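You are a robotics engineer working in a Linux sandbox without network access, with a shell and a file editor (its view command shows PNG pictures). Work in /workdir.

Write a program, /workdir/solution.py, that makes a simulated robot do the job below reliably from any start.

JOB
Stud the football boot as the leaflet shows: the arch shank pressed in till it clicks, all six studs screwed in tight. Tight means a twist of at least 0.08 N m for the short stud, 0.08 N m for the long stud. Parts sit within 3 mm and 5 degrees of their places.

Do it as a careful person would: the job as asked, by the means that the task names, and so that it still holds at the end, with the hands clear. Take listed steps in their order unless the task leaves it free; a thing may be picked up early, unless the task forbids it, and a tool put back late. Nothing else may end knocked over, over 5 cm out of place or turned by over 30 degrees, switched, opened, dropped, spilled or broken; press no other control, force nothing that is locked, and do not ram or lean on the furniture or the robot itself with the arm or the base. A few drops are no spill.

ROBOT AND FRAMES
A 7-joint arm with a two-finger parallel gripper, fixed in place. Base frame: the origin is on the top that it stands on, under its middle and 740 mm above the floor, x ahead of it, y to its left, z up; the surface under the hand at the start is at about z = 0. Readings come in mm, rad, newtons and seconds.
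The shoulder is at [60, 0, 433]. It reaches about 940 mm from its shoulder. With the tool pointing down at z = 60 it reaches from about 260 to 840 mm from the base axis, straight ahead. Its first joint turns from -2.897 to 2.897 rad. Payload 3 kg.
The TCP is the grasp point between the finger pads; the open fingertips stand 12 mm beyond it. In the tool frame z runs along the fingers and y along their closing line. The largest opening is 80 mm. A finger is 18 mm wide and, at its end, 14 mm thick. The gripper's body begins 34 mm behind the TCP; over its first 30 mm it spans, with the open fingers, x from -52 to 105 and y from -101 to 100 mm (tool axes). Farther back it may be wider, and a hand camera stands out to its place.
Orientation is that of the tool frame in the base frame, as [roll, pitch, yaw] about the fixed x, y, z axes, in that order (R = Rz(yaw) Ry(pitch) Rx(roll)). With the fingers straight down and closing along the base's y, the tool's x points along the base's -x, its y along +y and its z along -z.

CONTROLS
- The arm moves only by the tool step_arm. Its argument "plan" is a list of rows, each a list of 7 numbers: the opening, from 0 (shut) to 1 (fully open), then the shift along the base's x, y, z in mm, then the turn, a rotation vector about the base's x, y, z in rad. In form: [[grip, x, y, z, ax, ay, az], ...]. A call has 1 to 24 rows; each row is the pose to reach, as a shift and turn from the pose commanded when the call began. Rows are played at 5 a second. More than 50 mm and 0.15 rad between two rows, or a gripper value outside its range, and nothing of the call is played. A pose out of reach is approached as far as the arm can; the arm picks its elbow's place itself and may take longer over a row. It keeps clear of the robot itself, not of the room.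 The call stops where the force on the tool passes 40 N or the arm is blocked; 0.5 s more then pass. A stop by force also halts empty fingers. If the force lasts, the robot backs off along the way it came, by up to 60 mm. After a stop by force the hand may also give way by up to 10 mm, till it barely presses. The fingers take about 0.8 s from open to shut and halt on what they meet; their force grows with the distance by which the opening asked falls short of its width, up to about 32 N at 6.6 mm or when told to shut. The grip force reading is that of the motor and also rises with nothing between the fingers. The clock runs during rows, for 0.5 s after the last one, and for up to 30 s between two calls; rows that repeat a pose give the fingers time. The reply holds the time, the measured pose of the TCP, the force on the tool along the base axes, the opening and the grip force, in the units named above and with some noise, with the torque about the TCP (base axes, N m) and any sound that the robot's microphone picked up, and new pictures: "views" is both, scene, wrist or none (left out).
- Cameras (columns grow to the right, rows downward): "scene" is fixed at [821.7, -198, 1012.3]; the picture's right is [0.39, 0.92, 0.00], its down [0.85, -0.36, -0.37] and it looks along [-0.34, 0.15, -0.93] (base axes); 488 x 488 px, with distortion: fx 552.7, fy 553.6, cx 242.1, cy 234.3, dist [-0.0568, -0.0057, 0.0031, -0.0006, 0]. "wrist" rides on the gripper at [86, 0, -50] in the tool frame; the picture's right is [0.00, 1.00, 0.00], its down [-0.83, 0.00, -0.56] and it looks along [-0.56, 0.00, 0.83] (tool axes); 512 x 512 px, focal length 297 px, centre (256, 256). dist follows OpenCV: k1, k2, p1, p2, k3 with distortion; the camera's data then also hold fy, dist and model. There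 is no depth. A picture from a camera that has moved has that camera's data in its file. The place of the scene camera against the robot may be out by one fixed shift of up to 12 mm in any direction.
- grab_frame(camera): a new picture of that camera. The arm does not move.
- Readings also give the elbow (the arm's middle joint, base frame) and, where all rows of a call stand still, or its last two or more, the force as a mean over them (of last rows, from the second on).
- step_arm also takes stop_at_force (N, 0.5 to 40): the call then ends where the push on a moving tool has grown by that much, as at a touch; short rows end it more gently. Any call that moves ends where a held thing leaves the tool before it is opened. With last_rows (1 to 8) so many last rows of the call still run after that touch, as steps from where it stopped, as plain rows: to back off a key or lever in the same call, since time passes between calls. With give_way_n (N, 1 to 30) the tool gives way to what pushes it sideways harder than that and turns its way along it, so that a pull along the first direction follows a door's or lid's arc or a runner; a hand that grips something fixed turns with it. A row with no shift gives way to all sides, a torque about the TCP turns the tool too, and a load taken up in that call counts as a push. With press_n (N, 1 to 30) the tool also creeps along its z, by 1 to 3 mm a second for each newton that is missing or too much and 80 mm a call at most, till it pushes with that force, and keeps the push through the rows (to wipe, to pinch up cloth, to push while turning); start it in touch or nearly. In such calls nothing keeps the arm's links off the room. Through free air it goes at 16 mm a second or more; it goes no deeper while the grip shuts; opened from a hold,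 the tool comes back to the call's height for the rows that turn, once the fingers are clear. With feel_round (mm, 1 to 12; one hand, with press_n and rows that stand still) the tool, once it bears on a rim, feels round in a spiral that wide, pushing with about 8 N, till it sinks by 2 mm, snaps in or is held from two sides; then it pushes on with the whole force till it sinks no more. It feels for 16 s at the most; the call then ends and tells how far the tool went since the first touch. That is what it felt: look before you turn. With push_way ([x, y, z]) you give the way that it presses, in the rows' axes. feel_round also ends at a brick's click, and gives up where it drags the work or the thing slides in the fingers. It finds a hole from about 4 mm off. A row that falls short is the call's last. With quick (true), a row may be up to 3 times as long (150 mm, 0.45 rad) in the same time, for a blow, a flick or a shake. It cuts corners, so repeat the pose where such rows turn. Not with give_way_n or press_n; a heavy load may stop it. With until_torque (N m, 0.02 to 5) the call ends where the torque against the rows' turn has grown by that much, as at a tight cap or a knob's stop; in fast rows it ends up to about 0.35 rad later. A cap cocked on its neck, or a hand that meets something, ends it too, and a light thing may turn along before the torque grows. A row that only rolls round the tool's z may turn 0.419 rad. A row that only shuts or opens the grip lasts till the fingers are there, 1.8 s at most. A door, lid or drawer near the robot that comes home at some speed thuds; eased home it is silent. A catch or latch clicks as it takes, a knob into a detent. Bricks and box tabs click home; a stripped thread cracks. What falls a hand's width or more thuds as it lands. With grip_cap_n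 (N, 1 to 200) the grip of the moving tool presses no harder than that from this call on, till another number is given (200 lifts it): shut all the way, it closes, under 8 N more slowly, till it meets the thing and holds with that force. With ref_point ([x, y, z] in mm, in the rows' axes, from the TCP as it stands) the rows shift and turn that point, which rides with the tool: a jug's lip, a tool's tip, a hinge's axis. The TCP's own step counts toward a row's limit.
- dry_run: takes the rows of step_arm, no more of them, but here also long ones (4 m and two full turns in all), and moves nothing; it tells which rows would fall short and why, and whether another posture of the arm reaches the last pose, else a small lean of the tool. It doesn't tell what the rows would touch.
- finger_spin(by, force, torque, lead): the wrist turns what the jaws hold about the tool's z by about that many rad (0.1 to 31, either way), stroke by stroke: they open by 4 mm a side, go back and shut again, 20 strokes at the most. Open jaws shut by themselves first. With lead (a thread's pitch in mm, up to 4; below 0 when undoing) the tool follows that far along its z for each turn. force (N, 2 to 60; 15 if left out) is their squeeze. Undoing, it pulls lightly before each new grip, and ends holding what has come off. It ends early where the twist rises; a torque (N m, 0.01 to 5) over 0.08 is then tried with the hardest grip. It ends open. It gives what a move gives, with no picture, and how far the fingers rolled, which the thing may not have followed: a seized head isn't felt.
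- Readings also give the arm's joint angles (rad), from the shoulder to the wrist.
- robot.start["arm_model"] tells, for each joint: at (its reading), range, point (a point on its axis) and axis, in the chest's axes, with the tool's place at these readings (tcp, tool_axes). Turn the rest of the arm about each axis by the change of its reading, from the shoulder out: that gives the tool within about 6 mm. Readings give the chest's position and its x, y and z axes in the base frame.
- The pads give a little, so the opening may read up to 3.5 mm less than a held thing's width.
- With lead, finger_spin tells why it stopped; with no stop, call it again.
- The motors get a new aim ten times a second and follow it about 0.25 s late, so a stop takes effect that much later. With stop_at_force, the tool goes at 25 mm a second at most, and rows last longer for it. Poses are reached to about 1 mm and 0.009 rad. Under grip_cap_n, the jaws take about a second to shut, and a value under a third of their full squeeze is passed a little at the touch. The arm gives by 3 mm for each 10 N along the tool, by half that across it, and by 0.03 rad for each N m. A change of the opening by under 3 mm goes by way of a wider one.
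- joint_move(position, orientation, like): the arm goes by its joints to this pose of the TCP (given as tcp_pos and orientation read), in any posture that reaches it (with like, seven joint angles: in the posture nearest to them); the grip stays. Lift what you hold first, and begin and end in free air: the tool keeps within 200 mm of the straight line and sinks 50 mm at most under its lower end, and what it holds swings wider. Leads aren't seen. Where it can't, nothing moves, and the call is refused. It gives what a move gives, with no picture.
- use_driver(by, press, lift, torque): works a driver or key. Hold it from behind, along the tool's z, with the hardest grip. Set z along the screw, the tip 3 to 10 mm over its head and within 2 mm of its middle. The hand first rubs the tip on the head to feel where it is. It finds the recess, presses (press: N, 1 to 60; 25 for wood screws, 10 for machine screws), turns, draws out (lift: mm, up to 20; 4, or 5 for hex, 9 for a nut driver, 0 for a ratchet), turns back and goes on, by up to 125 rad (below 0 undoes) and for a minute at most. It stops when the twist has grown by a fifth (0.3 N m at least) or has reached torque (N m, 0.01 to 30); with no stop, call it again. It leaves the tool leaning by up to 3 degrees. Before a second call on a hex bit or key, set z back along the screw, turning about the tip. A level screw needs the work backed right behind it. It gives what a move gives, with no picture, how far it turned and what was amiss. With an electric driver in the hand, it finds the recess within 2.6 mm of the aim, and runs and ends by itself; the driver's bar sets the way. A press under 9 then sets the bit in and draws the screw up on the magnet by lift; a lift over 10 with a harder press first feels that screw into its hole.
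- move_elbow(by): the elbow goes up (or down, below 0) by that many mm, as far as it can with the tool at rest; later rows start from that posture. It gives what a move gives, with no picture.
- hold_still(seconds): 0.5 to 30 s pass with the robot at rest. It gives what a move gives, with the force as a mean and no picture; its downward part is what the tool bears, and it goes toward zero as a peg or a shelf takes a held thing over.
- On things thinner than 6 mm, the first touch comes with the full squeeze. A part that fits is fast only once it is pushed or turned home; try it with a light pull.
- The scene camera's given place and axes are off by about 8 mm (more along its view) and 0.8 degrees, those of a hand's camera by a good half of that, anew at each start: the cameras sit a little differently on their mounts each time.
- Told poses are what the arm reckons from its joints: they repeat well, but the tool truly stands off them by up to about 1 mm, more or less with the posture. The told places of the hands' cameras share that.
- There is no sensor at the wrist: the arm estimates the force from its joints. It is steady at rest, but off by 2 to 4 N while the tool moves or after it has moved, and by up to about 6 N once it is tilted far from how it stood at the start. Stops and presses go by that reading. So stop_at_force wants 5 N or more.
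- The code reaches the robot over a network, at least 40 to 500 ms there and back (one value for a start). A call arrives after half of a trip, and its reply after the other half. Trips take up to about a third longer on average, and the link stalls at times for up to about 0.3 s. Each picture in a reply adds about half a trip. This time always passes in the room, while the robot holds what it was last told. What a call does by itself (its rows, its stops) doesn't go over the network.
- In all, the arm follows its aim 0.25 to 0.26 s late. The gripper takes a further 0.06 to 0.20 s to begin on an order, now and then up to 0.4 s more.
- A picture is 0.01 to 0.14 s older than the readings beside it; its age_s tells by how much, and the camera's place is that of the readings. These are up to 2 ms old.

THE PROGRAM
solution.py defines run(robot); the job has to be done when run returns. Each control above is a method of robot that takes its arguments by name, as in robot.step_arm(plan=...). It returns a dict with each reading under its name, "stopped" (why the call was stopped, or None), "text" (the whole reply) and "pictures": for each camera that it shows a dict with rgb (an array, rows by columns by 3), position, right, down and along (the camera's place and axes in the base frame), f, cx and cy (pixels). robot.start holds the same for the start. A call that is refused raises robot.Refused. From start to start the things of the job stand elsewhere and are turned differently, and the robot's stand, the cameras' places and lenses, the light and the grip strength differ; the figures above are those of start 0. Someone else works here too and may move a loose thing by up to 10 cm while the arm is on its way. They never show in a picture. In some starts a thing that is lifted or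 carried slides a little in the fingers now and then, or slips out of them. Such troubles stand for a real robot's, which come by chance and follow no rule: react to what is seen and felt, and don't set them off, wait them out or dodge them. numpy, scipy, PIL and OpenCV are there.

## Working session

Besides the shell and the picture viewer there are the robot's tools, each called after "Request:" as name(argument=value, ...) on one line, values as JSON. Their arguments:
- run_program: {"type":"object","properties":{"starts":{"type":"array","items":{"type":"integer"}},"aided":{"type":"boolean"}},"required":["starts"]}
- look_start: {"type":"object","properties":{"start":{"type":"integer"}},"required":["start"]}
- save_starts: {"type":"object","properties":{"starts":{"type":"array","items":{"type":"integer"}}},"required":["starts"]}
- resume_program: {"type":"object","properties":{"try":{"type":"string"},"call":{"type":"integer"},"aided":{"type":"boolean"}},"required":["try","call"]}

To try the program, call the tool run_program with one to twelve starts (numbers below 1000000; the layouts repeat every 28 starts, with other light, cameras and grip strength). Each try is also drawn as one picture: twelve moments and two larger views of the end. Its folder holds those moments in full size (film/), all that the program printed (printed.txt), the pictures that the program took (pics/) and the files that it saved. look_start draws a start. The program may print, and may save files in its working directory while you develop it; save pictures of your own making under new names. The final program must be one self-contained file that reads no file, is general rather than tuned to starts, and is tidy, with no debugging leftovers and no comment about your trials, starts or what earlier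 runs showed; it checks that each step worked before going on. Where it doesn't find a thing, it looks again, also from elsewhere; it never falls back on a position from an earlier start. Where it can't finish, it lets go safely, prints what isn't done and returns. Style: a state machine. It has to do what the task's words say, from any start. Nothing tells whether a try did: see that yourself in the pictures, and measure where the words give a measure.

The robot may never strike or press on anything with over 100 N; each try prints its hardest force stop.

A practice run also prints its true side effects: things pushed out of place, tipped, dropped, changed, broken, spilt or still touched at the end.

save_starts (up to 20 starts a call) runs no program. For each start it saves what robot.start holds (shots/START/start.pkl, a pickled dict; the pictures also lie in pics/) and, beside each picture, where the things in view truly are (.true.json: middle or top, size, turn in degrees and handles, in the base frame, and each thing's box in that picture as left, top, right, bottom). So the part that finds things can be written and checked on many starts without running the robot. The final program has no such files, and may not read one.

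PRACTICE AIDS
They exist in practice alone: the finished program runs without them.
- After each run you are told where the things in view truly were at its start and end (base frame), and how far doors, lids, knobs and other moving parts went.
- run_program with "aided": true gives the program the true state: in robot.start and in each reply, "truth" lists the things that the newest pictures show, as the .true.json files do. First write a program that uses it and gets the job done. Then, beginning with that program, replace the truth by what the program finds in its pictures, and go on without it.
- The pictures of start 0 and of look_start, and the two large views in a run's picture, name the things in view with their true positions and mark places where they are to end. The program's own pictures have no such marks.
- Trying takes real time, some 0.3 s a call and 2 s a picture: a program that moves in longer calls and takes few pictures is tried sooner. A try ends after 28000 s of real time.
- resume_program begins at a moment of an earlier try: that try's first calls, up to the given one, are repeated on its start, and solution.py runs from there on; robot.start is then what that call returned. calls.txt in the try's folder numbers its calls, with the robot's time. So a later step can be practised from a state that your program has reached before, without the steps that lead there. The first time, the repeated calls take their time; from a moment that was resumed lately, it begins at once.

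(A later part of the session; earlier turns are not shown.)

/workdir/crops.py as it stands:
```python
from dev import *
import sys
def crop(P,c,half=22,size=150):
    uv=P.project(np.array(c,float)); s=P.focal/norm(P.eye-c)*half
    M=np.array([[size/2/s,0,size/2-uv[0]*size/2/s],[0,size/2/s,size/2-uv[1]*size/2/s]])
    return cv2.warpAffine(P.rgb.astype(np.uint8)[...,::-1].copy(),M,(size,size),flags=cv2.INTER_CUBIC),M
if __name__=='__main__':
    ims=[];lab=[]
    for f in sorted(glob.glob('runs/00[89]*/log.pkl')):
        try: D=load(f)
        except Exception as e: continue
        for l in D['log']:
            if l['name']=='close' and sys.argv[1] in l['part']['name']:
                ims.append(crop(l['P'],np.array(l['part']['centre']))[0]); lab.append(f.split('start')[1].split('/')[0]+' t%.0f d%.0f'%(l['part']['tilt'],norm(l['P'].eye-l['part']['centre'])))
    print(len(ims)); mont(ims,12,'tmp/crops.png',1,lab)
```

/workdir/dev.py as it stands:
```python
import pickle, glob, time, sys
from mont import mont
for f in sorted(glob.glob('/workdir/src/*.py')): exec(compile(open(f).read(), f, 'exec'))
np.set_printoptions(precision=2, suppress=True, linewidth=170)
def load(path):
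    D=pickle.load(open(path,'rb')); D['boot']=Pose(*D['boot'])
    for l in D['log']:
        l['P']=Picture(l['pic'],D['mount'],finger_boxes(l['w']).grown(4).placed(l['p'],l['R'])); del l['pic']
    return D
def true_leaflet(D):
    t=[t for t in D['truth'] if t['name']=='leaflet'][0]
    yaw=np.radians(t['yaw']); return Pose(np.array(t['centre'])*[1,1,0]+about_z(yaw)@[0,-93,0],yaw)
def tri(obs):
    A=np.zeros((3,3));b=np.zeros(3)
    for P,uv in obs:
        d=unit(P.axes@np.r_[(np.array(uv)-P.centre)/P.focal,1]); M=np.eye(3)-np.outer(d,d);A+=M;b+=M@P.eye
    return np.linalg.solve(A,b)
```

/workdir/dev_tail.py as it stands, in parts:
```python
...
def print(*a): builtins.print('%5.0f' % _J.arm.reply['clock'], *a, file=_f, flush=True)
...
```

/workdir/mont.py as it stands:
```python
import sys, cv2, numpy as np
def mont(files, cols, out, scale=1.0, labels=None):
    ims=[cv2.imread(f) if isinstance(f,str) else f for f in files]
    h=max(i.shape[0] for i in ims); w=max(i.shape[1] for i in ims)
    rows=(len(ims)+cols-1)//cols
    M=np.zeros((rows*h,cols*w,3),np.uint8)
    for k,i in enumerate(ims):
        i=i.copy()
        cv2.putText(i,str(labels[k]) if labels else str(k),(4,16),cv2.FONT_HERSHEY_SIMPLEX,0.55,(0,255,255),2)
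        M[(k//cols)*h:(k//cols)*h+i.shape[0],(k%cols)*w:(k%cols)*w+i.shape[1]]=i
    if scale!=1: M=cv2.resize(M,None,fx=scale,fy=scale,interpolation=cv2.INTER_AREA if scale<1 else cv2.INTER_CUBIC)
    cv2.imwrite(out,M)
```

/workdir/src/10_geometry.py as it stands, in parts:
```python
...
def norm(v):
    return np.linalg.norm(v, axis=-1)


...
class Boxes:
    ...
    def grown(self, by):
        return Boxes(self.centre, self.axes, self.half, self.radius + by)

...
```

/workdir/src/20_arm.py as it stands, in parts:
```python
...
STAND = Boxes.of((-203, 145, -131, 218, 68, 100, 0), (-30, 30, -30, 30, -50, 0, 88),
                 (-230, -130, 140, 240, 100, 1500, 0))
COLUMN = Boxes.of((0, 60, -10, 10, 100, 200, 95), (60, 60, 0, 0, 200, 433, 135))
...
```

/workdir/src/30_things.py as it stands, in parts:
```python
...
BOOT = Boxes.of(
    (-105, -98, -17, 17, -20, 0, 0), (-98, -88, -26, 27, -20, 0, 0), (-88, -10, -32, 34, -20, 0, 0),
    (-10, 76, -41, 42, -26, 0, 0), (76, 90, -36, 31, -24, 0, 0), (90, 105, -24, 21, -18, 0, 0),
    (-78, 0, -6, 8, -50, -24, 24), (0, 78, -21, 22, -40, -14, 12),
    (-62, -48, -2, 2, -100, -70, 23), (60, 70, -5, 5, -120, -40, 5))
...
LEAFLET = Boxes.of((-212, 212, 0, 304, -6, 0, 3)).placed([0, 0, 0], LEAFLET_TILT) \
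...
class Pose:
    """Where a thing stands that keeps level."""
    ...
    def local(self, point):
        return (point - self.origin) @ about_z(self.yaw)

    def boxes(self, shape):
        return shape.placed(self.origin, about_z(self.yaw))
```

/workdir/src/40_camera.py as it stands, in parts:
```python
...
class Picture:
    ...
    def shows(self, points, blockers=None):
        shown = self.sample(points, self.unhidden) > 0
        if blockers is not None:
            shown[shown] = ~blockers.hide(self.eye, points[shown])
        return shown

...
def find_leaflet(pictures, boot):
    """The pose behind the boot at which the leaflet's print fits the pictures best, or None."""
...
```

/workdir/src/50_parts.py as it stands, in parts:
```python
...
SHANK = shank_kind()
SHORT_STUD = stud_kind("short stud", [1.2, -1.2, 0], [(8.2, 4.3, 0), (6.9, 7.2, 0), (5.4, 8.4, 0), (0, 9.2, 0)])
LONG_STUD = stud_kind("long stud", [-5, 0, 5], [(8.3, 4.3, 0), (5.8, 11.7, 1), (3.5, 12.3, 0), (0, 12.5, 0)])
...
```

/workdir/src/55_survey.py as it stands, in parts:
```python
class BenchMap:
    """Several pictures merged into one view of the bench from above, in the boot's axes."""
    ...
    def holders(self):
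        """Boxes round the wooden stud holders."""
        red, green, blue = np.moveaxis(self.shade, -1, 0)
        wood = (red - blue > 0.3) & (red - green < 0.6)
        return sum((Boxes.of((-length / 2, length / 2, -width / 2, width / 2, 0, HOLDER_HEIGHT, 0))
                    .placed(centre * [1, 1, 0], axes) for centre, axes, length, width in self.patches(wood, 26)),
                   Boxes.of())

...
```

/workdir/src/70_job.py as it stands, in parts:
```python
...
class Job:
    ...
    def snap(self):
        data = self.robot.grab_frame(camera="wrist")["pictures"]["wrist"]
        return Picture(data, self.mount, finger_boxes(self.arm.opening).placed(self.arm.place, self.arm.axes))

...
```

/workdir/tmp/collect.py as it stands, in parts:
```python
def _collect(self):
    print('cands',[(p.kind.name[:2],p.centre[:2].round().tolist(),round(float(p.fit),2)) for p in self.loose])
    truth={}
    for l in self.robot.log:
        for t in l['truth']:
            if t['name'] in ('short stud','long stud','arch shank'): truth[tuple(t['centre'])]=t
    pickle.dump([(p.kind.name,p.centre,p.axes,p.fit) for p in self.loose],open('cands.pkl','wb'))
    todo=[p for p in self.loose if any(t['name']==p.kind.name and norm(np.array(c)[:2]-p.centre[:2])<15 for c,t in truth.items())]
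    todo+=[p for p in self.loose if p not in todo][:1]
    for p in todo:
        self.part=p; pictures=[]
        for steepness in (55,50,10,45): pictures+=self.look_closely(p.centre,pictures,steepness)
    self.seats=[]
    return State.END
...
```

Request:
run_program(starts=[112,113,114,115,116,117,118,119,120,121,122,123], aided=true)

```text
start 112: the program ran to its end; ended at 288 s after 151 calls; force stops 0; side effects: none; picture: runs/014_start112/film.png
truly, at the start (base frame, mm): arch shank middle [313.0, -53.0, 6.0], turned -146.0 degrees; short stud middle [848.0, 127.0, 10.0], turned 32.0 degrees; short stud middle [673.0, 142.0, 10.0], turned -156.0 degrees; short stud middle [862.0, 75.0, 10.0], turned 132.0 degrees; short stud middle [549.0, 126.0, 10.0], turned 105.0 degrees; long stud middle [270.0, -129.0, 11.0], turned -33.0 degrees; long stud middle [368.0, 165.0, 11.0], turned 110.0 degrees; leaflet middle [416.0, 319.0, 133.0], turned 3.0 degrees; short oak holder middle [240.0, 75.0, 7.0], turned 0.0 degrees
truly, at the end (base frame, mm): arch shank middle [313.0, -53.0, 6.0], turned -146.0 degrees; short stud middle [848.0, 127.0, 10.0], turned 32.0 degrees; short stud middle [673.0, 142.0, 10.0], turned -156.0 degrees; short stud middle [862.0, 75.0, 10.0], turned 132.0 degrees; short stud middle [549.0, 126.0, 10.0], turned 105.0 degrees; long stud middle [270.0, -129.0, 11.0], turned -33.0 degrees; long stud middle [368.0, 165.0, 11.0], turned 110.0 degrees; leaflet middle [416.0, 319.0, 133.0], turned 3.0 degrees; short oak holder middle [240.0, 75.0, 7.0], turned 0.0 degrees; long oak holder middle [760.0, 35.0, 7.0], turned 0.0 degrees

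start 113: the program ran to its end; ended at 241 s after 140 calls; force stops 0; side effects: none; picture: runs/014_start113/film.png
truly, at the start (base frame, mm): arch shank middle [277.0, 296.0, 6.0], turned 90.0 degrees; short stud middle [693.0, 450.0, 10.0], turned -83.0 degrees; short stud middle [533.0, 390.0, 10.0], turned 44.0 degrees; short stud middle [792.0, 263.0, 10.0], turned 41.0 degrees; short stud middle [664.0, 209.0, 10.0], turned -52.0 degrees; long stud middle [389.0, 175.0, 11.0], turned 129.0 degrees; long stud middle [521.0, 179.0, 11.0], turned -124.0 degrees; leaflet middle [440.0, 546.0, 133.0], turned 2.0 degrees; short oak holder middle [190.0, 325.0, 7.0], turned 0.0 degrees
truly, at the end (base frame, mm): arch shank middle [277.0, 296.0, 6.0], turned 90.0 degrees; short stud middle [693.0, 450.0, 10.0], turned -83.0 degrees; short stud middle [533.0, 390.0, 10.0], turned 44.0 degrees; short stud middle [792.0, 263.0, 10.0], turned 41.0 degrees; short stud middle [664.0, 209.0, 10.0], turned -52.0 degrees; long stud middle [389.0, 175.0, 11.0], turned 129.0 degrees; long stud middle [521.0, 179.0, 11.0], turned -124.0 degrees; leaflet middle [440.0, 546.0, 133.0], turned 2.0 degrees; short oak holder middle [190.0, 325.0, 7.0], turned 0.0 degrees; long oak holder middle [689.0, 393.0, 7.0], turned -2.0 degrees

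start 114: the program ran to its end; ended at 231 s after 151 calls; force stops 0; side effects: none; picture: runs/014_start114/film.png
truly, at the start (base frame, mm): arch shank middle [60.0, -296.0, 6.0], turned 7.0 degrees; short stud middle [251.0, -273.0, 10.0], turned -129.0 degrees; short stud middle [316.0, -722.0, 10.0], turned -11.0 degrees; long stud middle [69.0, -387.0, 11.0], turned -93.0 degrees; long stud middle [144.0, -525.0, 11.0], turned -155.0 degrees
truly, at the end (base frame, mm): arch shank middle [60.0, -296.0, 6.0], turned 7.0 degrees; short stud middle [251.0, -273.0, 10.0], turned -129.0 degrees; short stud middle [316.0, -722.0, 10.0], turned -11.0 degrees; long stud middle [69.0, -387.0, 11.0], turned -93.0 degrees; long stud middle [144.0, -525.0, 11.0], turned -155.0 degrees; long oak holder middle [421.0, -583.0, 7.0], turned -45.0 degrees

start 115: the program ran to its end; ended at 289 s after 159 calls; force stops 0; side effects: none; picture: runs/014_start115/film.png
truly, at the start (base frame, mm): arch shank middle [410.0, 123.0, 6.0], turned 63.0 degrees; short stud middle [241.0, 70.0, 10.0], turned 86.0 degrees; short stud middle [317.0, -151.0, 10.0], turned -50.0 degrees; short stud middle [168.0, -36.0, 10.0], turned -116.0 degrees; short stud middle [272.0, -226.0, 10.0], turned 64.0 degrees; long stud middle [223.0, 25.0, 11.0], turned 33.0 degrees; long stud middle [450.0, -130.0, 11.0], turned -55.0 degrees; leaflet middle [616.0, -166.0, 133.0], turned -137.0 degrees
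truly, at the end (base frame, mm): arch shank middle [410.0, 123.0, 6.0], turned 63.0 degrees; short stud middle [241.0, 70.0, 10.0], turned 86.0 degrees; short stud middle [168.0, -36.0, 10.0], turned -116.0 degrees; long stud middle [223.0, 25.0, 11.0], turned 33.0 degrees; long stud middle [450.0, -130.0, 11.0], turned -55.0 degrees; short oak holder middle [590.0, 131.0, 7.0], turned -135.0 degrees; leaflet middle [616.0, -166.0, 133.0], turned -137.0 degrees; long oak holder middle [194.0, -209.0, 7.0], turned -135.0 degrees

start 116: the program ran to its end; ended at 234 s after 148 calls; force stops 0; side effects: none; picture: runs/014_start116/film.png
truly, at the start (base frame, mm): arch shank middle [285.0, -117.0, 6.0], turned -119.0 degrees; short stud middle [386.0, -211.0, 10.0], turned -123.0 degrees; short stud middle [458.0, -274.0, 10.0], turned -169.0 degrees; short stud middle [739.0, -459.0, 10.0], turned -55.0 degrees; short stud middle [638.0, -392.0, 10.0], turned 84.0 degrees; long stud middle [419.0, 25.0, 11.0], turned -169.0 degrees; long oak holder middle [668.0, -336.0, 7.0], turned -45.0 degrees; leaflet middle [687.0, 21.0, 133.0], turned -48.0 degrees
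truly, at the end (base frame, mm): arch shank middle [285.0, -117.0, 6.0], turned -119.0 degrees; short stud middle [386.0, -211.0, 10.0], turned -123.0 degrees; short stud middle [739.0, -459.0, 10.0], turned -55.0 degrees; short stud middle [638.0, -392.0, 10.0], turned 84.0 degrees; long stud middle [441.0, 98.0, 10.0], turned 145.0 degrees; short oak holder middle [329.0, 60.0, 7.0], turned -45.0 degrees; long oak holder middle [668.0, -336.0, 7.0], turned -45.0 degrees; leaflet middle [687.0, 21.0, 133.0], turned -48.0 degrees

start 117: the program ran to its end; ended at 243 s after 148 calls; force stops 0; side effects: none; picture: runs/014_start117/film.png
truly, at the start (base frame, mm): arch shank middle [321.0, 371.0, 6.0], turned 158.0 degrees; short stud middle [749.0, 70.0, 10.0], turned -92.0 degrees; short stud middle [679.0, 131.0, 10.0], turned 143.0 degrees; short stud middle [511.0, 143.0, 10.0], turned -78.0 degrees; short stud middle [493.0, 91.0, 10.0], turned -115.0 degrees; long stud middle [248.0, 114.0, 11.0], turned 3.0 degrees
truly, at the end (base frame, mm): arch shank middle [321.0, 371.0, 6.0], turned 158.0 degrees; short stud middle [749.0, 70.0, 10.0], turned -92.0 degrees; short stud middle [679.0, 131.0, 10.0], turned 143.0 degrees; short stud middle [511.0, 143.0, 10.0], turned -78.0 degrees; short stud middle [493.0, 91.0, 10.0], turned -115.0 degrees; long stud middle [248.0, 114.0, 11.0], turned 3.0 degrees; short oak holder middle [240.0, 275.0, 7.0], turned 0.0 degrees

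start 118: the program ran to its end; ended at 224 s after 141 calls; force stops 0; side effects: none; picture: runs/014_start118/film.png
truly, at the start (base frame, mm): arch shank middle [239.0, 260.0, 6.0], turned 2.0 degrees; short stud middle [226.0, 424.0, 10.0], turned -58.0 degrees; short stud middle [341.0, 505.0, 10.0], turned -60.0 degrees; short stud middle [102.0, 562.0, 10.0], turned -136.0 degrees; short stud middle [266.0, 511.0, 10.0], turned 168.0 degrees; long stud middle [59.0, 534.0, 11.0], turned -65.0 degrees; long stud middle [197.0, 372.0, 11.0], turned -31.0 degrees; leaflet middle [-90.0, 636.0, 133.0], turned 47.0 degrees; short oak holder middle [-25.0, 364.0, 7.0], turned 45.0 degrees
truly, at the end (base frame, mm): arch shank middle [239.0, 260.0, 6.0], turned 2.0 degrees; short stud middle [226.0, 424.0, 10.0], turned -58.0 degrees; short stud middle [341.0, 505.0, 10.0], turned -60.0 degrees; short stud middle [266.0, 511.0, 10.0], turned 168.0 degrees; long stud middle [59.0, 534.0, 11.0], turned -65.0 degrees; long stud middle [197.0, 372.0, 11.0], turned -31.0 degrees; leaflet middle [-90.0, 636.0, 133.0], turned 47.0 degrees; long oak holder middle [371.0, 704.0, 7.0], turned 45.0 degrees

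start 119: the program ran to its end; ended at 333 s after 170 calls; force stops 0; side effects: none; picture: runs/014_start119/film.png
truly, at the start (base frame, mm): arch shank middle [485.0, -10.0, 6.0], turned 75.0 degrees; short stud middle [334.0, 134.0, 10.0], turned -43.0 degrees; short stud middle [767.0, 258.0, 10.0], turned 119.0 degrees; short stud middle [693.0, 215.0, 10.0], turned -155.0 degrees; short stud middle [693.0, -1.0, 10.0], turned -173.0 degrees; long stud middle [625.0, 187.0, 11.0], turned 23.0 degrees
truly, at the end (base frame, mm): arch shank middle [485.0, -10.0, 6.0], turned 75.0 degrees; short stud middle [767.0, 258.0, 10.0], turned 119.0 degrees; short stud middle [693.0, 215.0, 10.0], turned -155.0 degrees; short stud middle [693.0, -1.0, 10.0], turned -173.0 degrees; long oak holder middle [760.0, 135.0, 7.0], turned 0.0 degrees; leaflet middle [403.0, 347.0, 133.0], turned -1.0 degrees

start 120: the program ran to its end; ended at 274 s after 140 calls; force stops 0; side effects: none; picture: runs/014_start120/film.png
truly, at the start (base frame, mm): arch shank middle [303.0, -289.0, 6.0], turned 21.0 degrees; short stud middle [576.0, -22.0, 10.0], turned -30.0 degrees; short stud middle [480.0, -21.0, 10.0], turned 69.0 degrees; short stud middle [526.0, -245.0, 10.0], turned 138.0 degrees; short stud middle [885.0, -83.0, 10.0], turned -173.0 degrees; long stud middle [309.0, -57.0, 11.0], turned 61.0 degrees; long stud middle [408.0, -261.0, 11.0], turned 79.0 degrees; leaflet middle [457.0, 161.0, 133.0], turned -1.0 degrees; short oak holder middle [190.0, -75.0, 7.0], turned 0.0 degrees; long oak holder middle [710.0, -115.0, 7.0], turned 0.0 degrees
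truly, at the end (base frame, mm): arch shank middle [303.0, -289.0, 6.0], turned 21.0 degrees; short stud middle [480.0, -21.0, 10.0], turned 69.0 degrees; short stud middle [526.0, -245.0, 10.0], turned 138.0 degrees; short stud middle [885.0, -83.0, 10.0], turned -173.0 degrees; long stud middle [309.0, -57.0, 11.0], turned 61.0 degrees; long stud middle [407.0, -198.0, 11.0], turned -81.0 degrees; long oak holder middle [710.0, -115.0, 7.0], turned 0.0 degrees; leaflet middle [457.0, 161.0, 133.0], turned -1.0 degrees

start 121: the program ran to its end; ended at 306 s after 164 calls; force stops 0; side effects: none; picture: runs/014_start121/film.png
truly, at the start (base frame, mm): arch shank middle [286.0, 2.0, 6.0], turned 10.0 degrees; short stud middle [553.0, -71.0, 10.0], turned 42.0 degrees; short stud middle [732.0, -304.0, 10.0], turned -65.0 degrees; short stud middle [636.0, -145.0, 10.0], turned -146.0 degrees; short stud middle [565.0, -328.0, 10.0], turned -163.0 degrees; long stud middle [363.0, -164.0, 11.0], turned 94.0 degrees; long stud middle [458.0, 147.0, 11.0], turned -178.0 degrees
truly, at the end (base frame, mm): arch shank middle [286.0, 2.0, 6.0], turned 10.0 degrees; short stud middle [553.0, -71.0, 10.0], turned 42.0 degrees; short stud middle [732.0, -304.0, 10.0], turned -65.0 degrees; short stud middle [636.0, -145.0, 10.0], turned -146.0 degrees; short stud middle [565.0, -328.0, 10.0], turned -163.0 degrees; long stud middle [458.0, 147.0, 11.0], turned -178.0 degrees; long oak holder middle [668.0, -336.0, 7.0], turned -45.0 degrees; leaflet middle [759.0, -33.0, 133.0], turned -47.0 degrees

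start 122: the program ran to its end; ended at 221 s after 143 calls; force stops 0; side effects: none; picture: runs/014_start122/film.png
truly, at the start (base frame, mm): arch shank middle [8.0, -252.0, 6.0], turned -121.0 degrees; short stud middle [213.0, -678.0, 10.0], turned 13.0 degrees; short stud middle [30.0, -560.0, 10.0], turned -116.0 degrees; short stud middle [283.0, -672.0, 10.0], turned 63.0 degrees; short stud middle [19.0, -761.0, 10.0], turned 67.0 degrees; long stud middle [208.0, -135.0, 11.0], turned 132.0 degrees; long stud middle [191.0, -640.0, 11.0], turned -170.0 degrees
truly, at the end (base frame, mm): arch shank middle [8.0, -252.0, 6.0], turned -121.0 degrees; short stud middle [213.0, -678.0, 10.0], turned 13.0 degrees; short stud middle [81.0, -473.0, 10.0], turned 68.0 degrees; short stud middle [283.0, -672.0, 10.0], turned 63.0 degrees; short stud middle [19.0, -761.0, 10.0], turned 67.0 degrees; long stud middle [208.0, -135.0, 11.0], turned 132.0 degrees; long stud middle [191.0, -640.0, 11.0], turned -170.0 degrees; short oak holder middle [175.0, -240.0, 7.0], turned -90.0 degrees; leaflet middle [369.0, -401.0, 133.0], turned -89.0 degrees

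start 123: the program ran to its end; ended at 199 s after 128 calls; force stops 0; side effects: none; picture: runs/014_start123/film.png
truly, at the start (base frame, mm): arch shank middle [79.0, 338.0, 6.0], turned 141.0 degrees; short stud middle [554.0, 286.0, 17.0], turned -27.0 degrees; short stud middle [603.0, 222.0, 10.0], turned 16.0 degrees; short stud middle [480.0, 375.0, 10.0], turned 53.0 degrees; short stud middle [575.0, 380.0, 10.0], turned 169.0 degrees; long stud middle [485.0, 155.0, 11.0], turned 63.0 degrees; long stud middle [300.0, 134.0, 11.0], turned 83.0 degrees
truly, at the end (base frame, mm): arch shank middle [79.0, 338.0, 6.0], turned 141.0 degrees; short stud middle [554.0, 286.0, 17.0], turned -27.0 degrees; short stud middle [603.0, 222.0, 10.0], turned 16.0 degrees; short stud middle [480.0, 375.0, 10.0], turned 53.0 degrees; short stud middle [575.0, 380.0, 10.0], turned 169.0 degrees; long stud middle [423.0, 194.0, 10.0], turned 60.0 degrees; long stud middle [300.0, 134.0, 11.0], turned 83.0 degrees; short oak holder middle [190.0, 325.0, 7.0], turned 0.0 degrees
```

Request:
run_program(starts=[124,125,126,127,128,129,130,131], aided=true)

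```text
start 124: the program ran to its end; ended at 225 s after 143 calls; force stops 0; side effects: none; picture: runs/015_start124/film.png
truly, at the start (base frame, mm): arch shank middle [269.0, 309.0, 6.0], turned 107.0 degrees; short stud middle [516.0, 46.0, 10.0], turned 179.0 degrees; short stud middle [577.0, 358.0, 10.0], turned -81.0 degrees; short stud middle [535.0, 194.0, 10.0], turned -80.0 degrees; short stud middle [811.0, 221.0, 10.0], turned -88.0 degrees; long stud middle [321.0, 130.0, 11.0], turned 133.0 degrees; long stud middle [384.0, 347.0, 11.0], turned -146.0 degrees; long oak holder middle [660.0, 235.0, 7.0], turned 0.0 degrees
truly, at the end (base frame, mm): arch shank middle [269.0, 309.0, 6.0], turned 107.0 degrees; short stud middle [577.0, 358.0, 10.0], turned -81.0 degrees; short stud middle [535.0, 194.0, 10.0], turned -80.0 degrees; short stud middle [811.0, 221.0, 10.0], turned -88.0 degrees; long stud middle [321.0, 130.0, 11.0], turned 133.0 degrees; long stud middle [384.0, 347.0, 11.0], turned -146.0 degrees; long oak holder middle [660.0, 235.0, 7.0], turned 0.0 degrees; leaflet middle [383.0, 518.0, 133.0], turned 3.0 degrees

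start 125: the program ran to its end; ended at 257 s after 162 calls; force stops 0; side effects: none; picture: runs/015_start125/film.png
truly, at the start (base frame, mm): arch shank middle [282.0, 277.0, 6.0], turned 83.0 degrees; short stud middle [707.0, 295.0, 10.0], turned -159.0 degrees; short stud middle [423.0, 127.0, 10.0], turned -38.0 degrees; short stud middle [632.0, 296.0, 10.0], turned 15.0 degrees; short stud middle [827.0, 246.0, 10.0], turned -95.0 degrees; long stud middle [346.0, 89.0, 9.0], turned 29.0 degrees; long stud middle [270.0, 11.0, 11.0], turned 80.0 degrees
truly, at the end (base frame, mm): arch shank middle [282.0, 277.0, 6.0], turned 83.0 degrees; short stud middle [707.0, 295.0, 10.0], turned -159.0 degrees; short stud middle [423.0, 127.0, 10.0], turned -38.0 degrees; short stud middle [632.0, 296.0, 10.0], turned 15.0 degrees; short stud middle [827.0, 246.0, 10.0], turned -95.0 degrees; long stud middle [346.0, 89.0, 9.0], turned 29.0 degrees; long stud middle [270.0, 11.0, 11.0], turned 80.0 degrees; short oak holder middle [190.0, 225.0, 7.0], turned 0.0 degrees; leaflet middle [494.0, 466.0, 133.0], turned 0.0 degrees; long oak holder middle [710.0, 185.0, 7.0], turned 0.0 degrees

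start 126: the program ran to its end; ended at 233 s after 137 calls; force stops 0; side effects: none; picture: runs/015_start126/film.png
truly, at the start (base frame, mm): arch shank middle [284.0, 102.0, 6.0], turned -49.0 degrees; short stud middle [759.0, 177.0, 10.0], turned -78.0 degrees; short stud middle [455.0, 78.0, 10.0], turned 100.0 degrees; short stud middle [622.0, 143.0, 10.0], turned 29.0 degrees; short stud middle [796.0, 378.0, 10.0], turned -70.0 degrees; long stud middle [344.0, 140.0, 9.0], turned 52.0 degrees; long stud middle [458.0, 156.0, 11.0], turned -77.0 degrees
truly, at the end (base frame, mm): arch shank middle [284.0, 102.0, 6.0], turned -49.0 degrees; short stud middle [455.0, 78.0, 10.0], turned 100.0 degrees; short stud middle [796.0, 378.0, 10.0], turned -70.0 degrees; long stud middle [344.0, 140.0, 9.0], turned 52.0 degrees; long stud middle [458.0, 156.0, 11.0], turned -77.0 degrees; short oak holder middle [140.0, 275.0, 7.0], turned 0.0 degrees; leaflet middle [429.0, 467.0, 133.0], turned -16.0 degrees

start 127: the program ran to its end; ended at 252 s after 162 calls; force stops 0; side effects: none; picture: runs/015_start127/film.png
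truly, at the start (base frame, mm): arch shank middle [532.0, 119.0, 6.0], turned 173.0 degrees; short stud middle [328.0, 177.0, 10.0], turned -127.0 degrees; short stud middle [192.0, -18.0, 10.0], turned 90.0 degrees; short stud middle [179.0, -292.0, 10.0], turned -173.0 degrees; long stud middle [457.0, -41.0, 11.0], turned -73.0 degrees; long stud middle [416.0, 203.0, 11.0], turned -102.0 degrees; leaflet middle [557.0, -159.0, 133.0], turned -131.0 degrees; long oak holder middle [194.0, -138.0, 7.0], turned -135.0 degrees
truly, at the end (base frame, mm): arch shank middle [532.0, 119.0, 6.0], turned 173.0 degrees; short stud middle [328.0, 177.0, 10.0], turned -127.0 degrees; short stud middle [192.0, -18.0, 10.0], turned 90.0 degrees; short stud middle [179.0, -292.0, 10.0], turned -173.0 degrees; long stud middle [457.0, -41.0, 11.0], turned -73.0 degrees; long stud middle [416.0, 203.0, 11.0], turned -102.0 degrees; short oak holder middle [590.0, 202.0, 7.0], turned -135.0 degrees; leaflet middle [557.0, -159.0, 133.0], turned -131.0 degrees

start 128: the program ran to its end; ended at 261 s after 144 calls; force stops 0; side effects: none; picture: runs/015_start128/film.png
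truly, at the start (base frame, mm): arch shank middle [31.0, 394.0, 6.0], turned 132.0 degrees; short stud middle [296.0, 419.0, 10.0], turned 165.0 degrees; short stud middle [292.0, 550.0, 10.0], turned -134.0 degrees; short stud middle [187.0, 558.0, 10.0], turned 41.0 degrees; short stud middle [255.0, 634.0, 9.0], turned 112.0 degrees; long stud middle [253.0, 400.0, 11.0], turned 0.0 degrees; long stud middle [243.0, 293.0, 11.0], turned 7.0 degrees; leaflet middle [43.0, 625.0, 133.0], turned 45.0 degrees; short oak holder middle [-25.0, 293.0, 7.0], turned 45.0 degrees
truly, at the end (base frame, mm): short stud middle [296.0, 419.0, 10.0], turned 165.0 degrees; short stud middle [292.0, 550.0, 10.0], turned -134.0 degrees; short stud middle [255.0, 634.0, 9.0], turned 112.0 degrees; long stud middle [253.0, 400.0, 11.0], turned 0.0 degrees; long stud middle [243.0, 293.0, 11.0], turned 7.0 degrees; long oak holder middle [377.0, 675.0, 7.0], turned 53.0 degrees

start 129: the program ran to its end; ended at 295 s after 153 calls; force stops 0; side effects: none; picture: runs/015_start129/film.png
truly, at the start (base frame, mm): arch shank middle [387.0, 279.0, 6.0], turned 127.0 degrees; short stud middle [622.0, 306.0, 10.0], turned 75.0 degrees; short stud middle [449.0, 82.0, 10.0], turned -173.0 degrees; short stud middle [697.0, 53.0, 10.0], turned -105.0 degrees; short stud middle [674.0, 250.0, 10.0], turned -162.0 degrees; long stud middle [377.0, 92.0, 11.0], turned 42.0 degrees; long stud middle [201.0, 335.0, 11.0], turned 57.0 degrees
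truly, at the end (base frame, mm): arch shank middle [387.0, 279.0, 6.0], turned 127.0 degrees; short stud middle [622.0, 306.0, 10.0], turned 75.0 degrees; short stud middle [449.0, 82.0, 10.0], turned -173.0 degrees; short stud middle [697.0, 53.0, 10.0], turned -105.0 degrees; short stud middle [674.0, 250.0, 10.0], turned -162.0 degrees; long stud middle [377.0, 92.0, 11.0], turned 42.0 degrees; long stud middle [201.0, 335.0, 11.0], turned 57.0 degrees; short oak holder middle [190.0, 225.0, 7.0], turned 0.0 degrees; midsole middle [-505.0, 270.0, 9.0], turned 4.0 degrees

start 130: the program ran to its end; ended at 197 s after 131 calls; force stops 0; side effects: none; picture: runs/015_start130/film.png
truly, at the start (base frame, mm): arch shank middle [305.0, 115.0, 6.0], turned 119.0 degrees; short stud middle [649.0, 214.0, 10.0], turned -141.0 degrees; short stud middle [609.0, 357.0, 10.0], turned -14.0 degrees; short stud middle [552.0, 362.0, 10.0], turned -173.0 degrees; short stud middle [729.0, 153.0, 10.0], turned -74.0 degrees; long stud middle [397.0, 340.0, 11.0], turned -75.0 degrees; long stud middle [536.0, 203.0, 11.0], turned -73.0 degrees; short oak holder middle [240.0, 325.0, 7.0], turned 0.0 degrees; leaflet middle [445.0, 551.0, 133.0], turned 8.0 degrees
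truly, at the end (base frame, mm): arch shank middle [305.0, 115.0, 6.0], turned 119.0 degrees; short stud middle [649.0, 214.0, 10.0], turned -141.0 degrees; short stud middle [609.0, 357.0, 10.0], turned -14.0 degrees; short stud middle [552.0, 362.0, 10.0], turned -173.0 degrees; short stud middle [659.0, 121.0, 10.0], turned -84.0 degrees; long stud middle [397.0, 340.0, 11.0], turned -75.0 degrees; long stud middle [536.0, 203.0, 11.0], turned -73.0 degrees; leaflet middle [445.0, 551.0, 133.0], turned 8.0 degrees; short oak holder middle [240.0, 325.0, 7.0], turned 0.0 degrees; long oak holder middle [760.0, 285.0, 7.0], turned 0.0 degrees

start 131: the program ran to its end; ended at 255 s after 149 calls; force stops 0; side effects: none; picture: runs/015_start131/film.png
truly, at the start (base frame, mm): arch shank middle [553.0, -98.0, 6.0], turned -156.0 degrees; short stud middle [731.0, 94.0, 10.0], turned 167.0 degrees; short stud middle [772.0, -39.0, 10.0], turned -63.0 degrees; short stud middle [820.0, -82.0, 10.0], turned -130.0 degrees; short stud middle [564.0, 138.0, 10.0], turned 14.0 degrees; long stud middle [202.0, 175.0, 11.0], turned 107.0 degrees; long stud middle [303.0, 3.0, 11.0], turned 22.0 degrees; leaflet middle [545.0, 315.0, 133.0], turned -4.0 degrees; short oak holder middle [240.0, 75.0, 7.0], turned 0.0 degrees
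truly, at the end (base frame, mm): arch shank middle [553.0, -98.0, 6.0], turned -156.0 degrees; short stud middle [772.0, -39.0, 10.0], turned -63.0 degrees; short stud middle [820.0, -82.0, 10.0], turned -130.0 degrees; long stud middle [303.0, 3.0, 11.0], turned 22.0 degrees; long oak holder middle [760.0, 35.0, 7.0], turned 0.0 degrees; leaflet middle [545.0, 315.0, 133.0], turned -4.0 degrees
```

Request:
run_program(starts=[132,133,134,135,136,137,138,139], aided=true)

```text
start 132: the program ran to its end; ended at 280 s after 161 calls; force stops 0; side effects: none; picture: runs/016_start132/film.png
truly, at the start (base frame, mm): arch shank middle [273.0, -408.0, 6.0], turned 98.0 degrees; short stud middle [322.0, -379.0, 10.0], turned -62.0 degrees; short stud middle [181.0, -393.0, 10.0], turned 134.0 degrees; short stud middle [263.0, -137.0, 10.0], turned 6.0 degrees; long stud middle [413.0, -352.0, 11.0], turned 68.0 degrees; long stud middle [557.0, -181.0, 11.0], turned -6.0 degrees; short oak holder middle [510.0, -325.0, 7.0], turned 180.0 degrees; leaflet middle [229.0, -555.0, 133.0], turned -180.0 degrees
truly, at the end (base frame, mm): arch shank middle [273.0, -408.0, 6.0], turned 98.0 degrees; short stud middle [322.0, -379.0, 10.0], turned -62.0 degrees; short stud middle [181.0, -393.0, 10.0], turned 134.0 degrees; short stud middle [263.0, -137.0, 10.0], turned 6.0 degrees; short stud middle [135.0, -343.0, 10.0], turned -121.0 degrees; long stud middle [413.0, -352.0, 11.0], turned 68.0 degrees; long stud middle [557.0, -181.0, 11.0], turned -6.0 degrees; short oak holder middle [510.0, -325.0, 7.0], turned 180.0 degrees; leaflet middle [229.0, -555.0, 133.0], turned -180.0 degrees; long oak holder middle [-10.0,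 -285.0, 7.0], turned 180.0 degrees

start 133: the program ran to its end; ended at 250 s after 157 calls; force stops 0; side effects: none; picture: runs/016_start133/film.png
truly, at the start (base frame, mm): arch shank middle [367.0, 134.0, 6.0], turned 121.0 degrees; short stud middle [551.0, 128.0, 10.0], turned 96.0 degrees; short stud middle [665.0, 117.0, 10.0], turned -153.0 degrees; short stud middle [866.0, 242.0, 10.0], turned -171.0 degrees; short stud middle [656.0, 202.0, 10.0], turned -122.0 degrees; long stud middle [267.0, 381.0, 11.0], turned 170.0 degrees; long stud middle [290.0, 315.0, 11.0], turned -30.0 degrees
truly, at the end (base frame, mm): arch shank middle [367.0, 134.0, 6.0], turned 121.0 degrees; short stud middle [551.0, 128.0, 10.0], turned 96.0 degrees; short stud middle [665.0, 117.0, 10.0], turned -153.0 degrees; short stud middle [866.0, 242.0, 10.0], turned -171.0 degrees; short stud middle [656.0, 202.0, 10.0], turned -122.0 degrees; long stud middle [267.0, 381.0, 11.0], turned 170.0 degrees; long stud middle [290.0, 315.0, 11.0], turned -30.0 degrees; long oak holder middle [710.0, 285.0, 7.0], turned 0.0 degrees; leaflet middle [505.0, 549.0, 133.0], turned 3.0 degrees

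start 134: the program ran to its end; ended at 301 s after 153 calls; force stops 0; side effects: none; picture: runs/016_start134/film.png
truly, at the start (base frame, mm): arch shank middle [352.0, 358.0, 6.0], turned -47.0 degrees; short stud middle [386.0, 131.0, 10.0], turned 32.0 degrees; short stud middle [808.0, 220.0, 10.0], turned -73.0 degrees; short stud middle [377.0, 422.0, 10.0], turned -88.0 degrees; short stud middle [763.0, 344.0, 10.0], turned 146.0 degrees; long stud middle [106.0, 369.0, 11.0], turned 171.0 degrees; long stud middle [216.0, 389.0, 11.0], turned 144.0 degrees; short oak holder middle [190.0, 325.0, 7.0], turned 0.0 degrees; leaflet middle [429.0, 553.0, 133.0], turned -2.0 degrees
truly, at the end (base frame, mm): arch shank middle [352.0, 358.0, 6.0], turned -47.0 degrees; short stud middle [386.0, 131.0, 10.0], turned 32.0 degrees; short stud middle [808.0, 220.0, 10.0], turned -73.0 degrees; short stud middle [377.0, 422.0, 10.0], turned -88.0 degrees; short stud middle [763.0, 344.0, 10.0], turned 146.0 degrees; long stud middle [144.0, 475.0, 11.0], turned 118.0 degrees; long stud middle [216.0, 389.0, 11.0], turned 144.0 degrees; short oak holder middle [190.0, 325.0, 7.0], turned 0.0 degrees; leaflet middle [429.0, 553.0, 133.0], turned -2.0 degrees; long oak holder middle [710.0, 285.0, 7.0], turned 0.0 degrees

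start 135: the program ran to its end; ended at 268 s after 159 calls; force stops 0; side effects: none; picture: runs/016_start135/film.png
truly, at the start (base frame, mm): arch shank middle [309.0, -170.0, 6.0], turned 114.0 degrees; short stud middle [313.0, -435.0, 10.0], turned 65.0 degrees; short stud middle [485.0, -301.0, 10.0], turned -137.0 degrees; short stud middle [528.0, -325.0, 10.0], turned 39.0 degrees; short stud middle [438.0, -466.0, 10.0], turned 15.0 degrees; long stud middle [227.0, -201.0, 11.0], turned -153.0 degrees; long stud middle [318.0, -205.0, 11.0], turned -29.0 degrees; leaflet middle [538.0, -122.0, 133.0], turned -43.0 degrees; short oak holder middle [223.0, -117.0, 7.0], turned -45.0 degrees
truly, at the end (base frame, mm): arch shank middle [309.0, -170.0, 6.0], turned 114.0 degrees; short stud middle [313.0, -435.0, 10.0], turned 65.0 degrees; short stud middle [438.0, -466.0, 10.0], turned 15.0 degrees; long stud middle [227.0, -201.0, 11.0], turned -153.0 degrees; long stud middle [318.0, -205.0, 11.0], turned -29.0 degrees; short oak holder middle [223.0, -117.0, 7.0], turned -45.0 degrees; leaflet middle [538.0, -122.0, 133.0], turned -43.0 degrees; long oak holder middle [562.0, -513.0, 7.0], turned -45.0 degrees

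start 136: the program ran to its end; ended at 275 s after 142 calls; force stops 0; side effects: none; picture: runs/016_start136/film.png
truly, at the start (base frame, mm): arch shank middle [222.0, 306.0, 6.0], turned -109.0 degrees; short stud middle [693.0, 309.0, 10.0], turned 151.0 degrees; short stud middle [356.0, 391.0, 10.0], turned -46.0 degrees; short stud middle [438.0, 654.0, 10.0], turned -61.0 degrees; short stud middle [597.0, 414.0, 10.0], turned -102.0 degrees; long stud middle [397.0, 186.0, 11.0], turned -40.0 degrees; long stud middle [332.0, 176.0, 9.0], turned -36.0 degrees; leaflet middle [203.0, 515.0, 133.0], turned 42.0 degrees
truly, at the end (base frame, mm): arch shank middle [222.0, 306.0, 6.0], turned -109.0 degrees; short stud middle [621.0, 327.0, 10.0], turned -6.0 degrees; short stud middle [438.0, 654.0, 10.0], turned -61.0 degrees; short stud middle [597.0, 414.0, 10.0], turned -102.0 degrees; long stud middle [397.0, 186.0, 11.0], turned -40.0 degrees; long stud middle [332.0, 176.0, 9.0], turned -36.0 degrees; long oak holder middle [583.0, 491.0, 7.0], turned 45.0 degrees; leaflet middle [203.0, 515.0, 133.0], turned 42.0 degrees

start 137: the program ran to its end; ended at 235 s after 144 calls; force stops 0; side effects: none; picture: runs/016_start137/film.png
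truly, at the start (base frame, mm): arch shank middle [262.0, 224.0, 6.0], turned -36.0 degrees; short stud middle [517.0, 479.0, 10.0], turned -57.0 degrees; short stud middle [441.0, 717.0, 10.0], turned 18.0 degrees; short stud middle [272.0, 378.0, 10.0], turned -7.0 degrees; short stud middle [298.0, 621.0, 10.0], turned 148.0 degrees; long stud middle [173.0, 259.0, 11.0], turned -109.0 degrees; long stud middle [154.0, 305.0, 11.0], turned 147.0 degrees
truly, at the end (base frame, mm): arch shank middle [262.0, 224.0, 6.0], turned -36.0 degrees; short stud middle [517.0, 479.0, 10.0], turned -57.0 degrees; short stud middle [441.0, 717.0, 10.0], turned 18.0 degrees; short stud middle [272.0, 378.0, 10.0], turned -7.0 degrees; short stud middle [298.0, 621.0, 10.0], turned 148.0 degrees; long stud middle [173.0, 259.0, 11.0], turned -109.0 degrees; short oak holder middle [11.0, 258.0, 7.0], turned 45.0 degrees; leaflet middle [-1.0, 462.0, 133.0], turned 47.0 degrees

start 138: the program ran to its end; ended at 256 s after 146 calls; force stops 0; side effects: none; picture: runs/016_start138/film.png
truly, at the start (base frame, mm): arch shank middle [574.0, -107.0, 6.0], turned -92.0 degrees; short stud middle [647.0, -22.0, 10.0], turned -90.0 degrees; short stud middle [624.0, 89.0, 10.0], turned 65.0 degrees; short stud middle [719.0, -78.0, 10.0], turned 28.0 degrees; short stud middle [607.0, -161.0, 10.0], turned 48.0 degrees; long stud middle [276.0, -126.0, 11.0], turned -14.0 degrees; long stud middle [325.0, 78.0, 11.0], turned -111.0 degrees; leaflet middle [436.0, 295.0, 133.0], turned 5.0 degrees
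truly, at the end (base frame, mm): arch shank middle [574.0, -107.0, 6.0], turned -92.0 degrees; short stud middle [647.0, -22.0, 10.0], turned -90.0 degrees; short stud middle [624.0, 89.0, 10.0], turned 65.0 degrees; short stud middle [719.0, -78.0, 10.0], turned 28.0 degrees; short stud middle [607.0, -161.0, 10.0], turned 48.0 degrees; long stud middle [221.0, -68.0, 10.0], turned 71.0 degrees; long stud middle [325.0, 78.0, 11.0], turned -111.0 degrees; long oak holder middle [760.0, 35.0, 7.0], turned 0.0 degrees; leaflet middle [436.0, 295.0, 133.0], turned 5.0 degrees

start 139: the program ran to its end; ended at 248 s after 169 calls; force stops 0; side effects: none; picture: runs/016_start139/film.png
truly, at the start (base frame, mm): arch shank middle [525.0, 125.0, 6.0], turned 43.0 degrees; short stud middle [593.0, 356.0, 10.0], turned 131.0 degrees; short stud middle [412.0, 292.0, 10.0], turned -47.0 degrees; short stud middle [538.0, 331.0, 10.0], turned -124.0 degrees; short stud middle [717.0, 311.0, 10.0], turned -161.0 degrees; long stud middle [305.0, 151.0, 11.0], turned 8.0 degrees; long stud middle [221.0, 343.0, 11.0], turned -51.0 degrees; long oak holder middle [760.0, 235.0, 7.0], turned 0.0 degrees
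truly, at the end (base frame, mm): arch shank middle [525.0, 125.0, 6.0], turned 43.0 degrees; short stud middle [593.0, 356.0, 10.0], turned 131.0 degrees; short stud middle [412.0, 292.0, 10.0], turned -47.0 degrees; short stud middle [538.0, 331.0, 10.0], turned -124.0 degrees; short stud middle [717.0, 311.0, 10.0], turned -161.0 degrees; long stud middle [305.0, 151.0, 11.0], turned 8.0 degrees; long stud middle [291.0, 350.0, 11.0], turned -125.0 degrees; short oak holder middle [240.0, 275.0, 7.0], turned 0.0 degrees; leaflet middle [363.0, 501.0, 133.0], turned -2.0 degrees
```

```bash
cd /workdir; for d in runs/01[456]_*; do echo $d $(grep -c noway $d/notes.txt) $(grep -E "REFUSED|HARDSTOP|CRASH|^ *[0-9]+ [A-Z_]+:" $d/notes.txt | cut -c1-110 | head -3) $(grep END $d/notes.txt | sed 's/.*real//'); done
```

```text
runs/014_start112 0 207 cpu 24
runs/014_start113 0 191 cpu 25
runs/014_start114 0 197 cpu 27
runs/014_start115 1 219 cpu 29
runs/014_start116 0 183 cpu 24
runs/014_start117 0 193 cpu 26
runs/014_start118 0 195 cpu 27
runs/014_start119 0 227 cpu 28
runs/014_start120 0 204 cpu 23
runs/014_start121 0 219 cpu 26
runs/014_start122 0 189 cpu 24
runs/014_start123 0 164 cpu 22
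runs/015_start124 0 152 cpu 21
runs/015_start125 0 172 cpu 27
runs/015_start126 0 155 cpu 25
runs/015_start127 0 170 cpu 26
runs/015_start128 0 156 cpu 20
runs/015_start129 0 177 cpu 24
runs/015_start130 0 137 cpu 20
runs/015_start131 0 165 cpu 20
runs/016_start132 0 172 cpu 24
runs/016_start133 0 166 cpu 25
runs/016_start134 0 179 cpu 22
runs/016_start135 0 171 cpu 27
runs/016_start136 0 169 cpu 22
runs/016_start137 0 157 cpu 24
runs/016_start138 0 163 cpu 22
runs/016_start139 0 172 cpu 28
```

```bash
cd /workdir && cat > t15.py <<'E'
# cache per-run facts
from dev import *
KIND={'arch shank':SHANK,'short stud':SHORT_STUD,'long stud':LONG_STUD}
out={}
for f in sorted(glob.glob('runs/01[456]_*/log.pkl')):
    D=load(f); b=D['boot']; s=int(f.split('start')[1].split('/')[0]); T={}; first={}
    for l in D['log']:
        for t in l['truth']:
            if t['name'] in KIND:
                k=(t['name'],*t['centre'])
                if not any(k[0]==o[0] and norm(np.array(k[1:])-o[1:])<2 for o in T): T[k]=t; t['seen']=l['name']; t['when']=l['clock']
    C=pickle.load(open(f.replace('log.pkl','cands.pkl'),'rb'))
    sv=[l['P'] for l in D['log'] if l['name']=='survey']; lf=find_leaflet(sv,b)
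    blk=STAND+COLUMN+b.boxes(BOOT).grown(2)+lf.boxes(LEAFLET).grown(3)
    H=BenchMap(sv,b,blk).holders()
    out[s]=dict(boot=(b.origin,b.yaw),leaflet=(lf.origin,lf.yaw),holders=(H.centre,H.axes,H.half,H.radius),parts=list(T.values()),cands=C,start={k:v for k,v in D['start'].items() if k!='pictures'})
    line=[]
    for n in KIND:
        tr=[t for t in T.values() if t['name']==n and t['seen']!='close']
        d=[min([norm(np.array(t['centre'])[:2]-c[1][:2]) for t in tr],default=99) for c in C if c[0]==n]; sc=[c[3] for c in C if c[0]==n]
        good=[x for x,e in zip(sc,d) if e<15]; bad=[x for x,e in zip(sc,d) if e>=15]
        line.append('%d/%d min %.3g err %.0f | %d max %.3g'%(len(good),len(tr),min(good,default=-99),max([e for e in d if e<15],default=0),len(bad),max(bad,default=-99)))
    print(s,len(H.half),' || '.join(line),[(t['name'][:2],t['tilt'],b.local(np.array(t['centre']))[:2].round().tolist()) for t in T.values() if t['seen']=='close'])
pickle.dump(out,open('tmp/layouts.pkl','wb'))
E
python3 t15.py
```

```text
112 2 1/1 min -3.14 err 1 | 0 max -99 || 4/4 min -1.07 err 3 | 0 max -99 || 2/2 min 0.0526 err 6 | 5 max 0.0248 []
113 2 1/1 min -3.5 err 2 | 0 max -99 || 4/4 min -4.5 err 2 | 0 max -99 || 2/2 min 0.0548 err 3 | 3 max 0.0236 []
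114 2 1/1 min -6.19 err 3 | 1 max -17 || 4/4 min -1.5 err 3 | 0 max -99 || 2/2 min 0.0439 err 3 | 8 max 0.0895 []
115 2 1/1 min -1.12 err 1 | 3 max -9.5 || 4/4 min -3 err 2 | 0 max -99 || 2/2 min 0.0442 err 3 | 3 max 0.0338 []
116 2 1/1 min -7.82 err 4 | 1 max -17 || 4/4 min -2.41 err 1 | 0 max -99 || 2/4 min 0.105 err 2 | 7 max 0.11 []
117 2 1/1 min -6.79 err 2 | 1 max -25.9 || 4/4 min -1.61 err 1 | 0 max -99 || 2/2 min 0.0554 err 5 | 13 max 0.197 []
118 2 1/1 min -6.25 err 4 | 2 max -21.1 || 4/4 min -1.5 err 1 | 0 max -99 || 2/2 min 0.0469 err 2 | 11 max 0.0331 []
119 2 1/1 min -6.58 err 1 | 0 max -99 || 4/4 min -1.5 err 2 | 0 max -99 || 2/2 min 0.0552 err 2 | 4 max 0.0327 []
120 2 1/1 min -6.26 err 4 | 5 max -5.21 || 4/4 min -1.65 err 2 | 0 max -99 || 2/3 min 0.0756 err 3 | 11 max 0.0626 []
121 2 1/1 min -4.13 err 2 | 3 max -1.48 || 4/4 min -1.5 err 2 | 0 max -99 || 2/2 min 0.0477 err 5 | 7 max 0.0302 []
122 2 1/1 min -6.19 err 3 | 2 max -27.5 || 4/6 min -1.74 err 1 | 0 max -99 || 2/2 min 0.0582 err 3 | 6 max 0.0847 []
123 2 1/1 min -8.44 err 4 | 2 max -14.4 || 4/4 min -3.08 err 2 | 0 max -99 || 2/3 min 0.0476 err 5 | 4 max 0.0691 []
124 2 1/1 min -2.74 err 2 | 1 max -4.43 || 4/4 min -3 err 2 | 0 max -99 || 2/2 min 0.069 err 2 | 6 max 0.103 []
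125 2 1/1 min -3.47 err 2 | 0 max -99 || 4/4 min -1.74 err 2 | 0 max -99 || 2/2 min 0.0721 err 4 | 3 max 0.0284 []
126 2 1/1 min -7.47 err 5 | 4 max -6.3 || 4/4 min -1.5 err 2 | 0 max -99 || 2/2 min 0.081 err 1 | 13 max 0.2 []
127 2 1/1 min -5.6 err 4 | 2 max -13.8 || 4/4 min -3 err 3 | 0 max -99 || 2/2 min 0.0496 err 3 | 6 max 0.0505 []
128 2 1/1 min -3.5 err 0 | 1 max -35 || 4/4 min -3 err 3 | 0 max -99 || 2/2 min 0.0495 err 5 | 11 max 0.2 []
129 2 1/1 min -5.25 err 1 | 0 max -99 || 4/4 min -3 err 1 | 0 max -99 || 2/2 min 0.0887 err 2 | 5 max 0.073 []
130 2 1/1 min -5.26 err 2 | 0 max -99 || 4/5 min -9 err 2 | 0 max -99 || 2/2 min 0.0578 err 5 | 6 max 0.138 []
131 2 1/1 min -5.67 err 2 | 2 max -29 || 4/4 min -1.5 err 2 | 0 max -99 || 2/2 min 0.0356 err 3 | 4 max 0.0288 []
132 2 1/1 min -8.48 err 1 | 1 max -22 || 4/4 min -4.5 err 2 | 0 max -99 || 2/2 min 0.0637 err 3 | 4 max 0.0569 []
133 2 1/1 min -7.89 err 4 | 0 max -99 || 4/4 min -3 err 2 | 0 max -99 || 2/2 min 0.0153 err 3 | 4 max 0.0328 []
134 2 1/1 min -7.31 err 1 | 0 max -99 || 4/4 min -1.5 err 1 | 0 max -99 || 2/3 min 0.0851 err 5 | 5 max 0.0799 []
135 2 1/1 min -5.99 err 2 | 0 max -99 || 4/4 min -1.65 err 2 | 0 max -99 || 2/2 min 0.065 err 3 | 7 max 0.0446 []
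136 2 1/1 min -4.45 err 3 | 1 max -37 || 4/5 min -3 err 2 | 0 max -99 || 2/2 min 0.0519 err 2 | 7 max 0.0304 []
137 2 1/1 min -9.43 err 3 | 0 max -99 || 4/4 min -3 err 1 | 0 max -99 || 2/2 min 0.0481 err 5 | 9 max 0.0472 []
138 2 1/1 min -5.5 err 1 | 1 max -22.2 || 4/4 min -3 err 2 | 0 max -99 || 2/3 min 0.0575 err 5 | 2 max 0.0181 []
139 2 1/1 min -3.5 err 2 | 1 max -20 || 4/4 min -3 err 2 | 0 max -99 || 2/4 min 0.0581 err 2 | 3 max 0.151 []
```

```bash
cd /workdir && cat > t16.py <<'E'
from crops import *
L=pickle.load(open('tmp/layouts.pkl','rb')); ims=[];lab=[]
for s,d in L.items():
    b=Pose(*d['boot']); bad=[]
    for c in d['cands']:
        e=min([norm(np.array(t['centre'])[:2]-c[1][:2]) for t in d['parts'] if t['name']==c[0]])
        if e>15 and (c[0]=='long stud' and c[3]>0.045 or c[0]=='arch shank' and c[3]>-15): bad.append(c)
    if len(d['parts'])>7: print(s,[(t['name'][:2],t['centre'],t['tilt'],round(t['when'])) for t in d['parts'][7:]])
    if not bad: continue
    D=load(glob.glob('runs/01[456]_start%d/log.pkl'%s)[0]); sv=[l['P'] for l in D['log'] if l['name']=='survey']
    for c in bad:
        P=min([P for P in sv if P.shows(c[1][None])[0]],key=lambda P:norm((P.eye-c[1])[:2]))
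        ims.append(crop(P,c[1],60,130)[0]); loc=b.local(c[1]); lab.append('%s%d,%d'%(c[0][0],loc[0],loc[1]))
mont(ims,10,'tmp/a.png',1,lab)
E
python3 t16.py
```

```text
Traceback (most recent call last):
  File "/workdir/t16.py", line 12, in <module>
    P=min([P for P in sv if P.shows(c[1][None])[0]],key=lambda P:norm((P.eye-c[1])[:2]))
ValueError: min() iterable argument is empty
```

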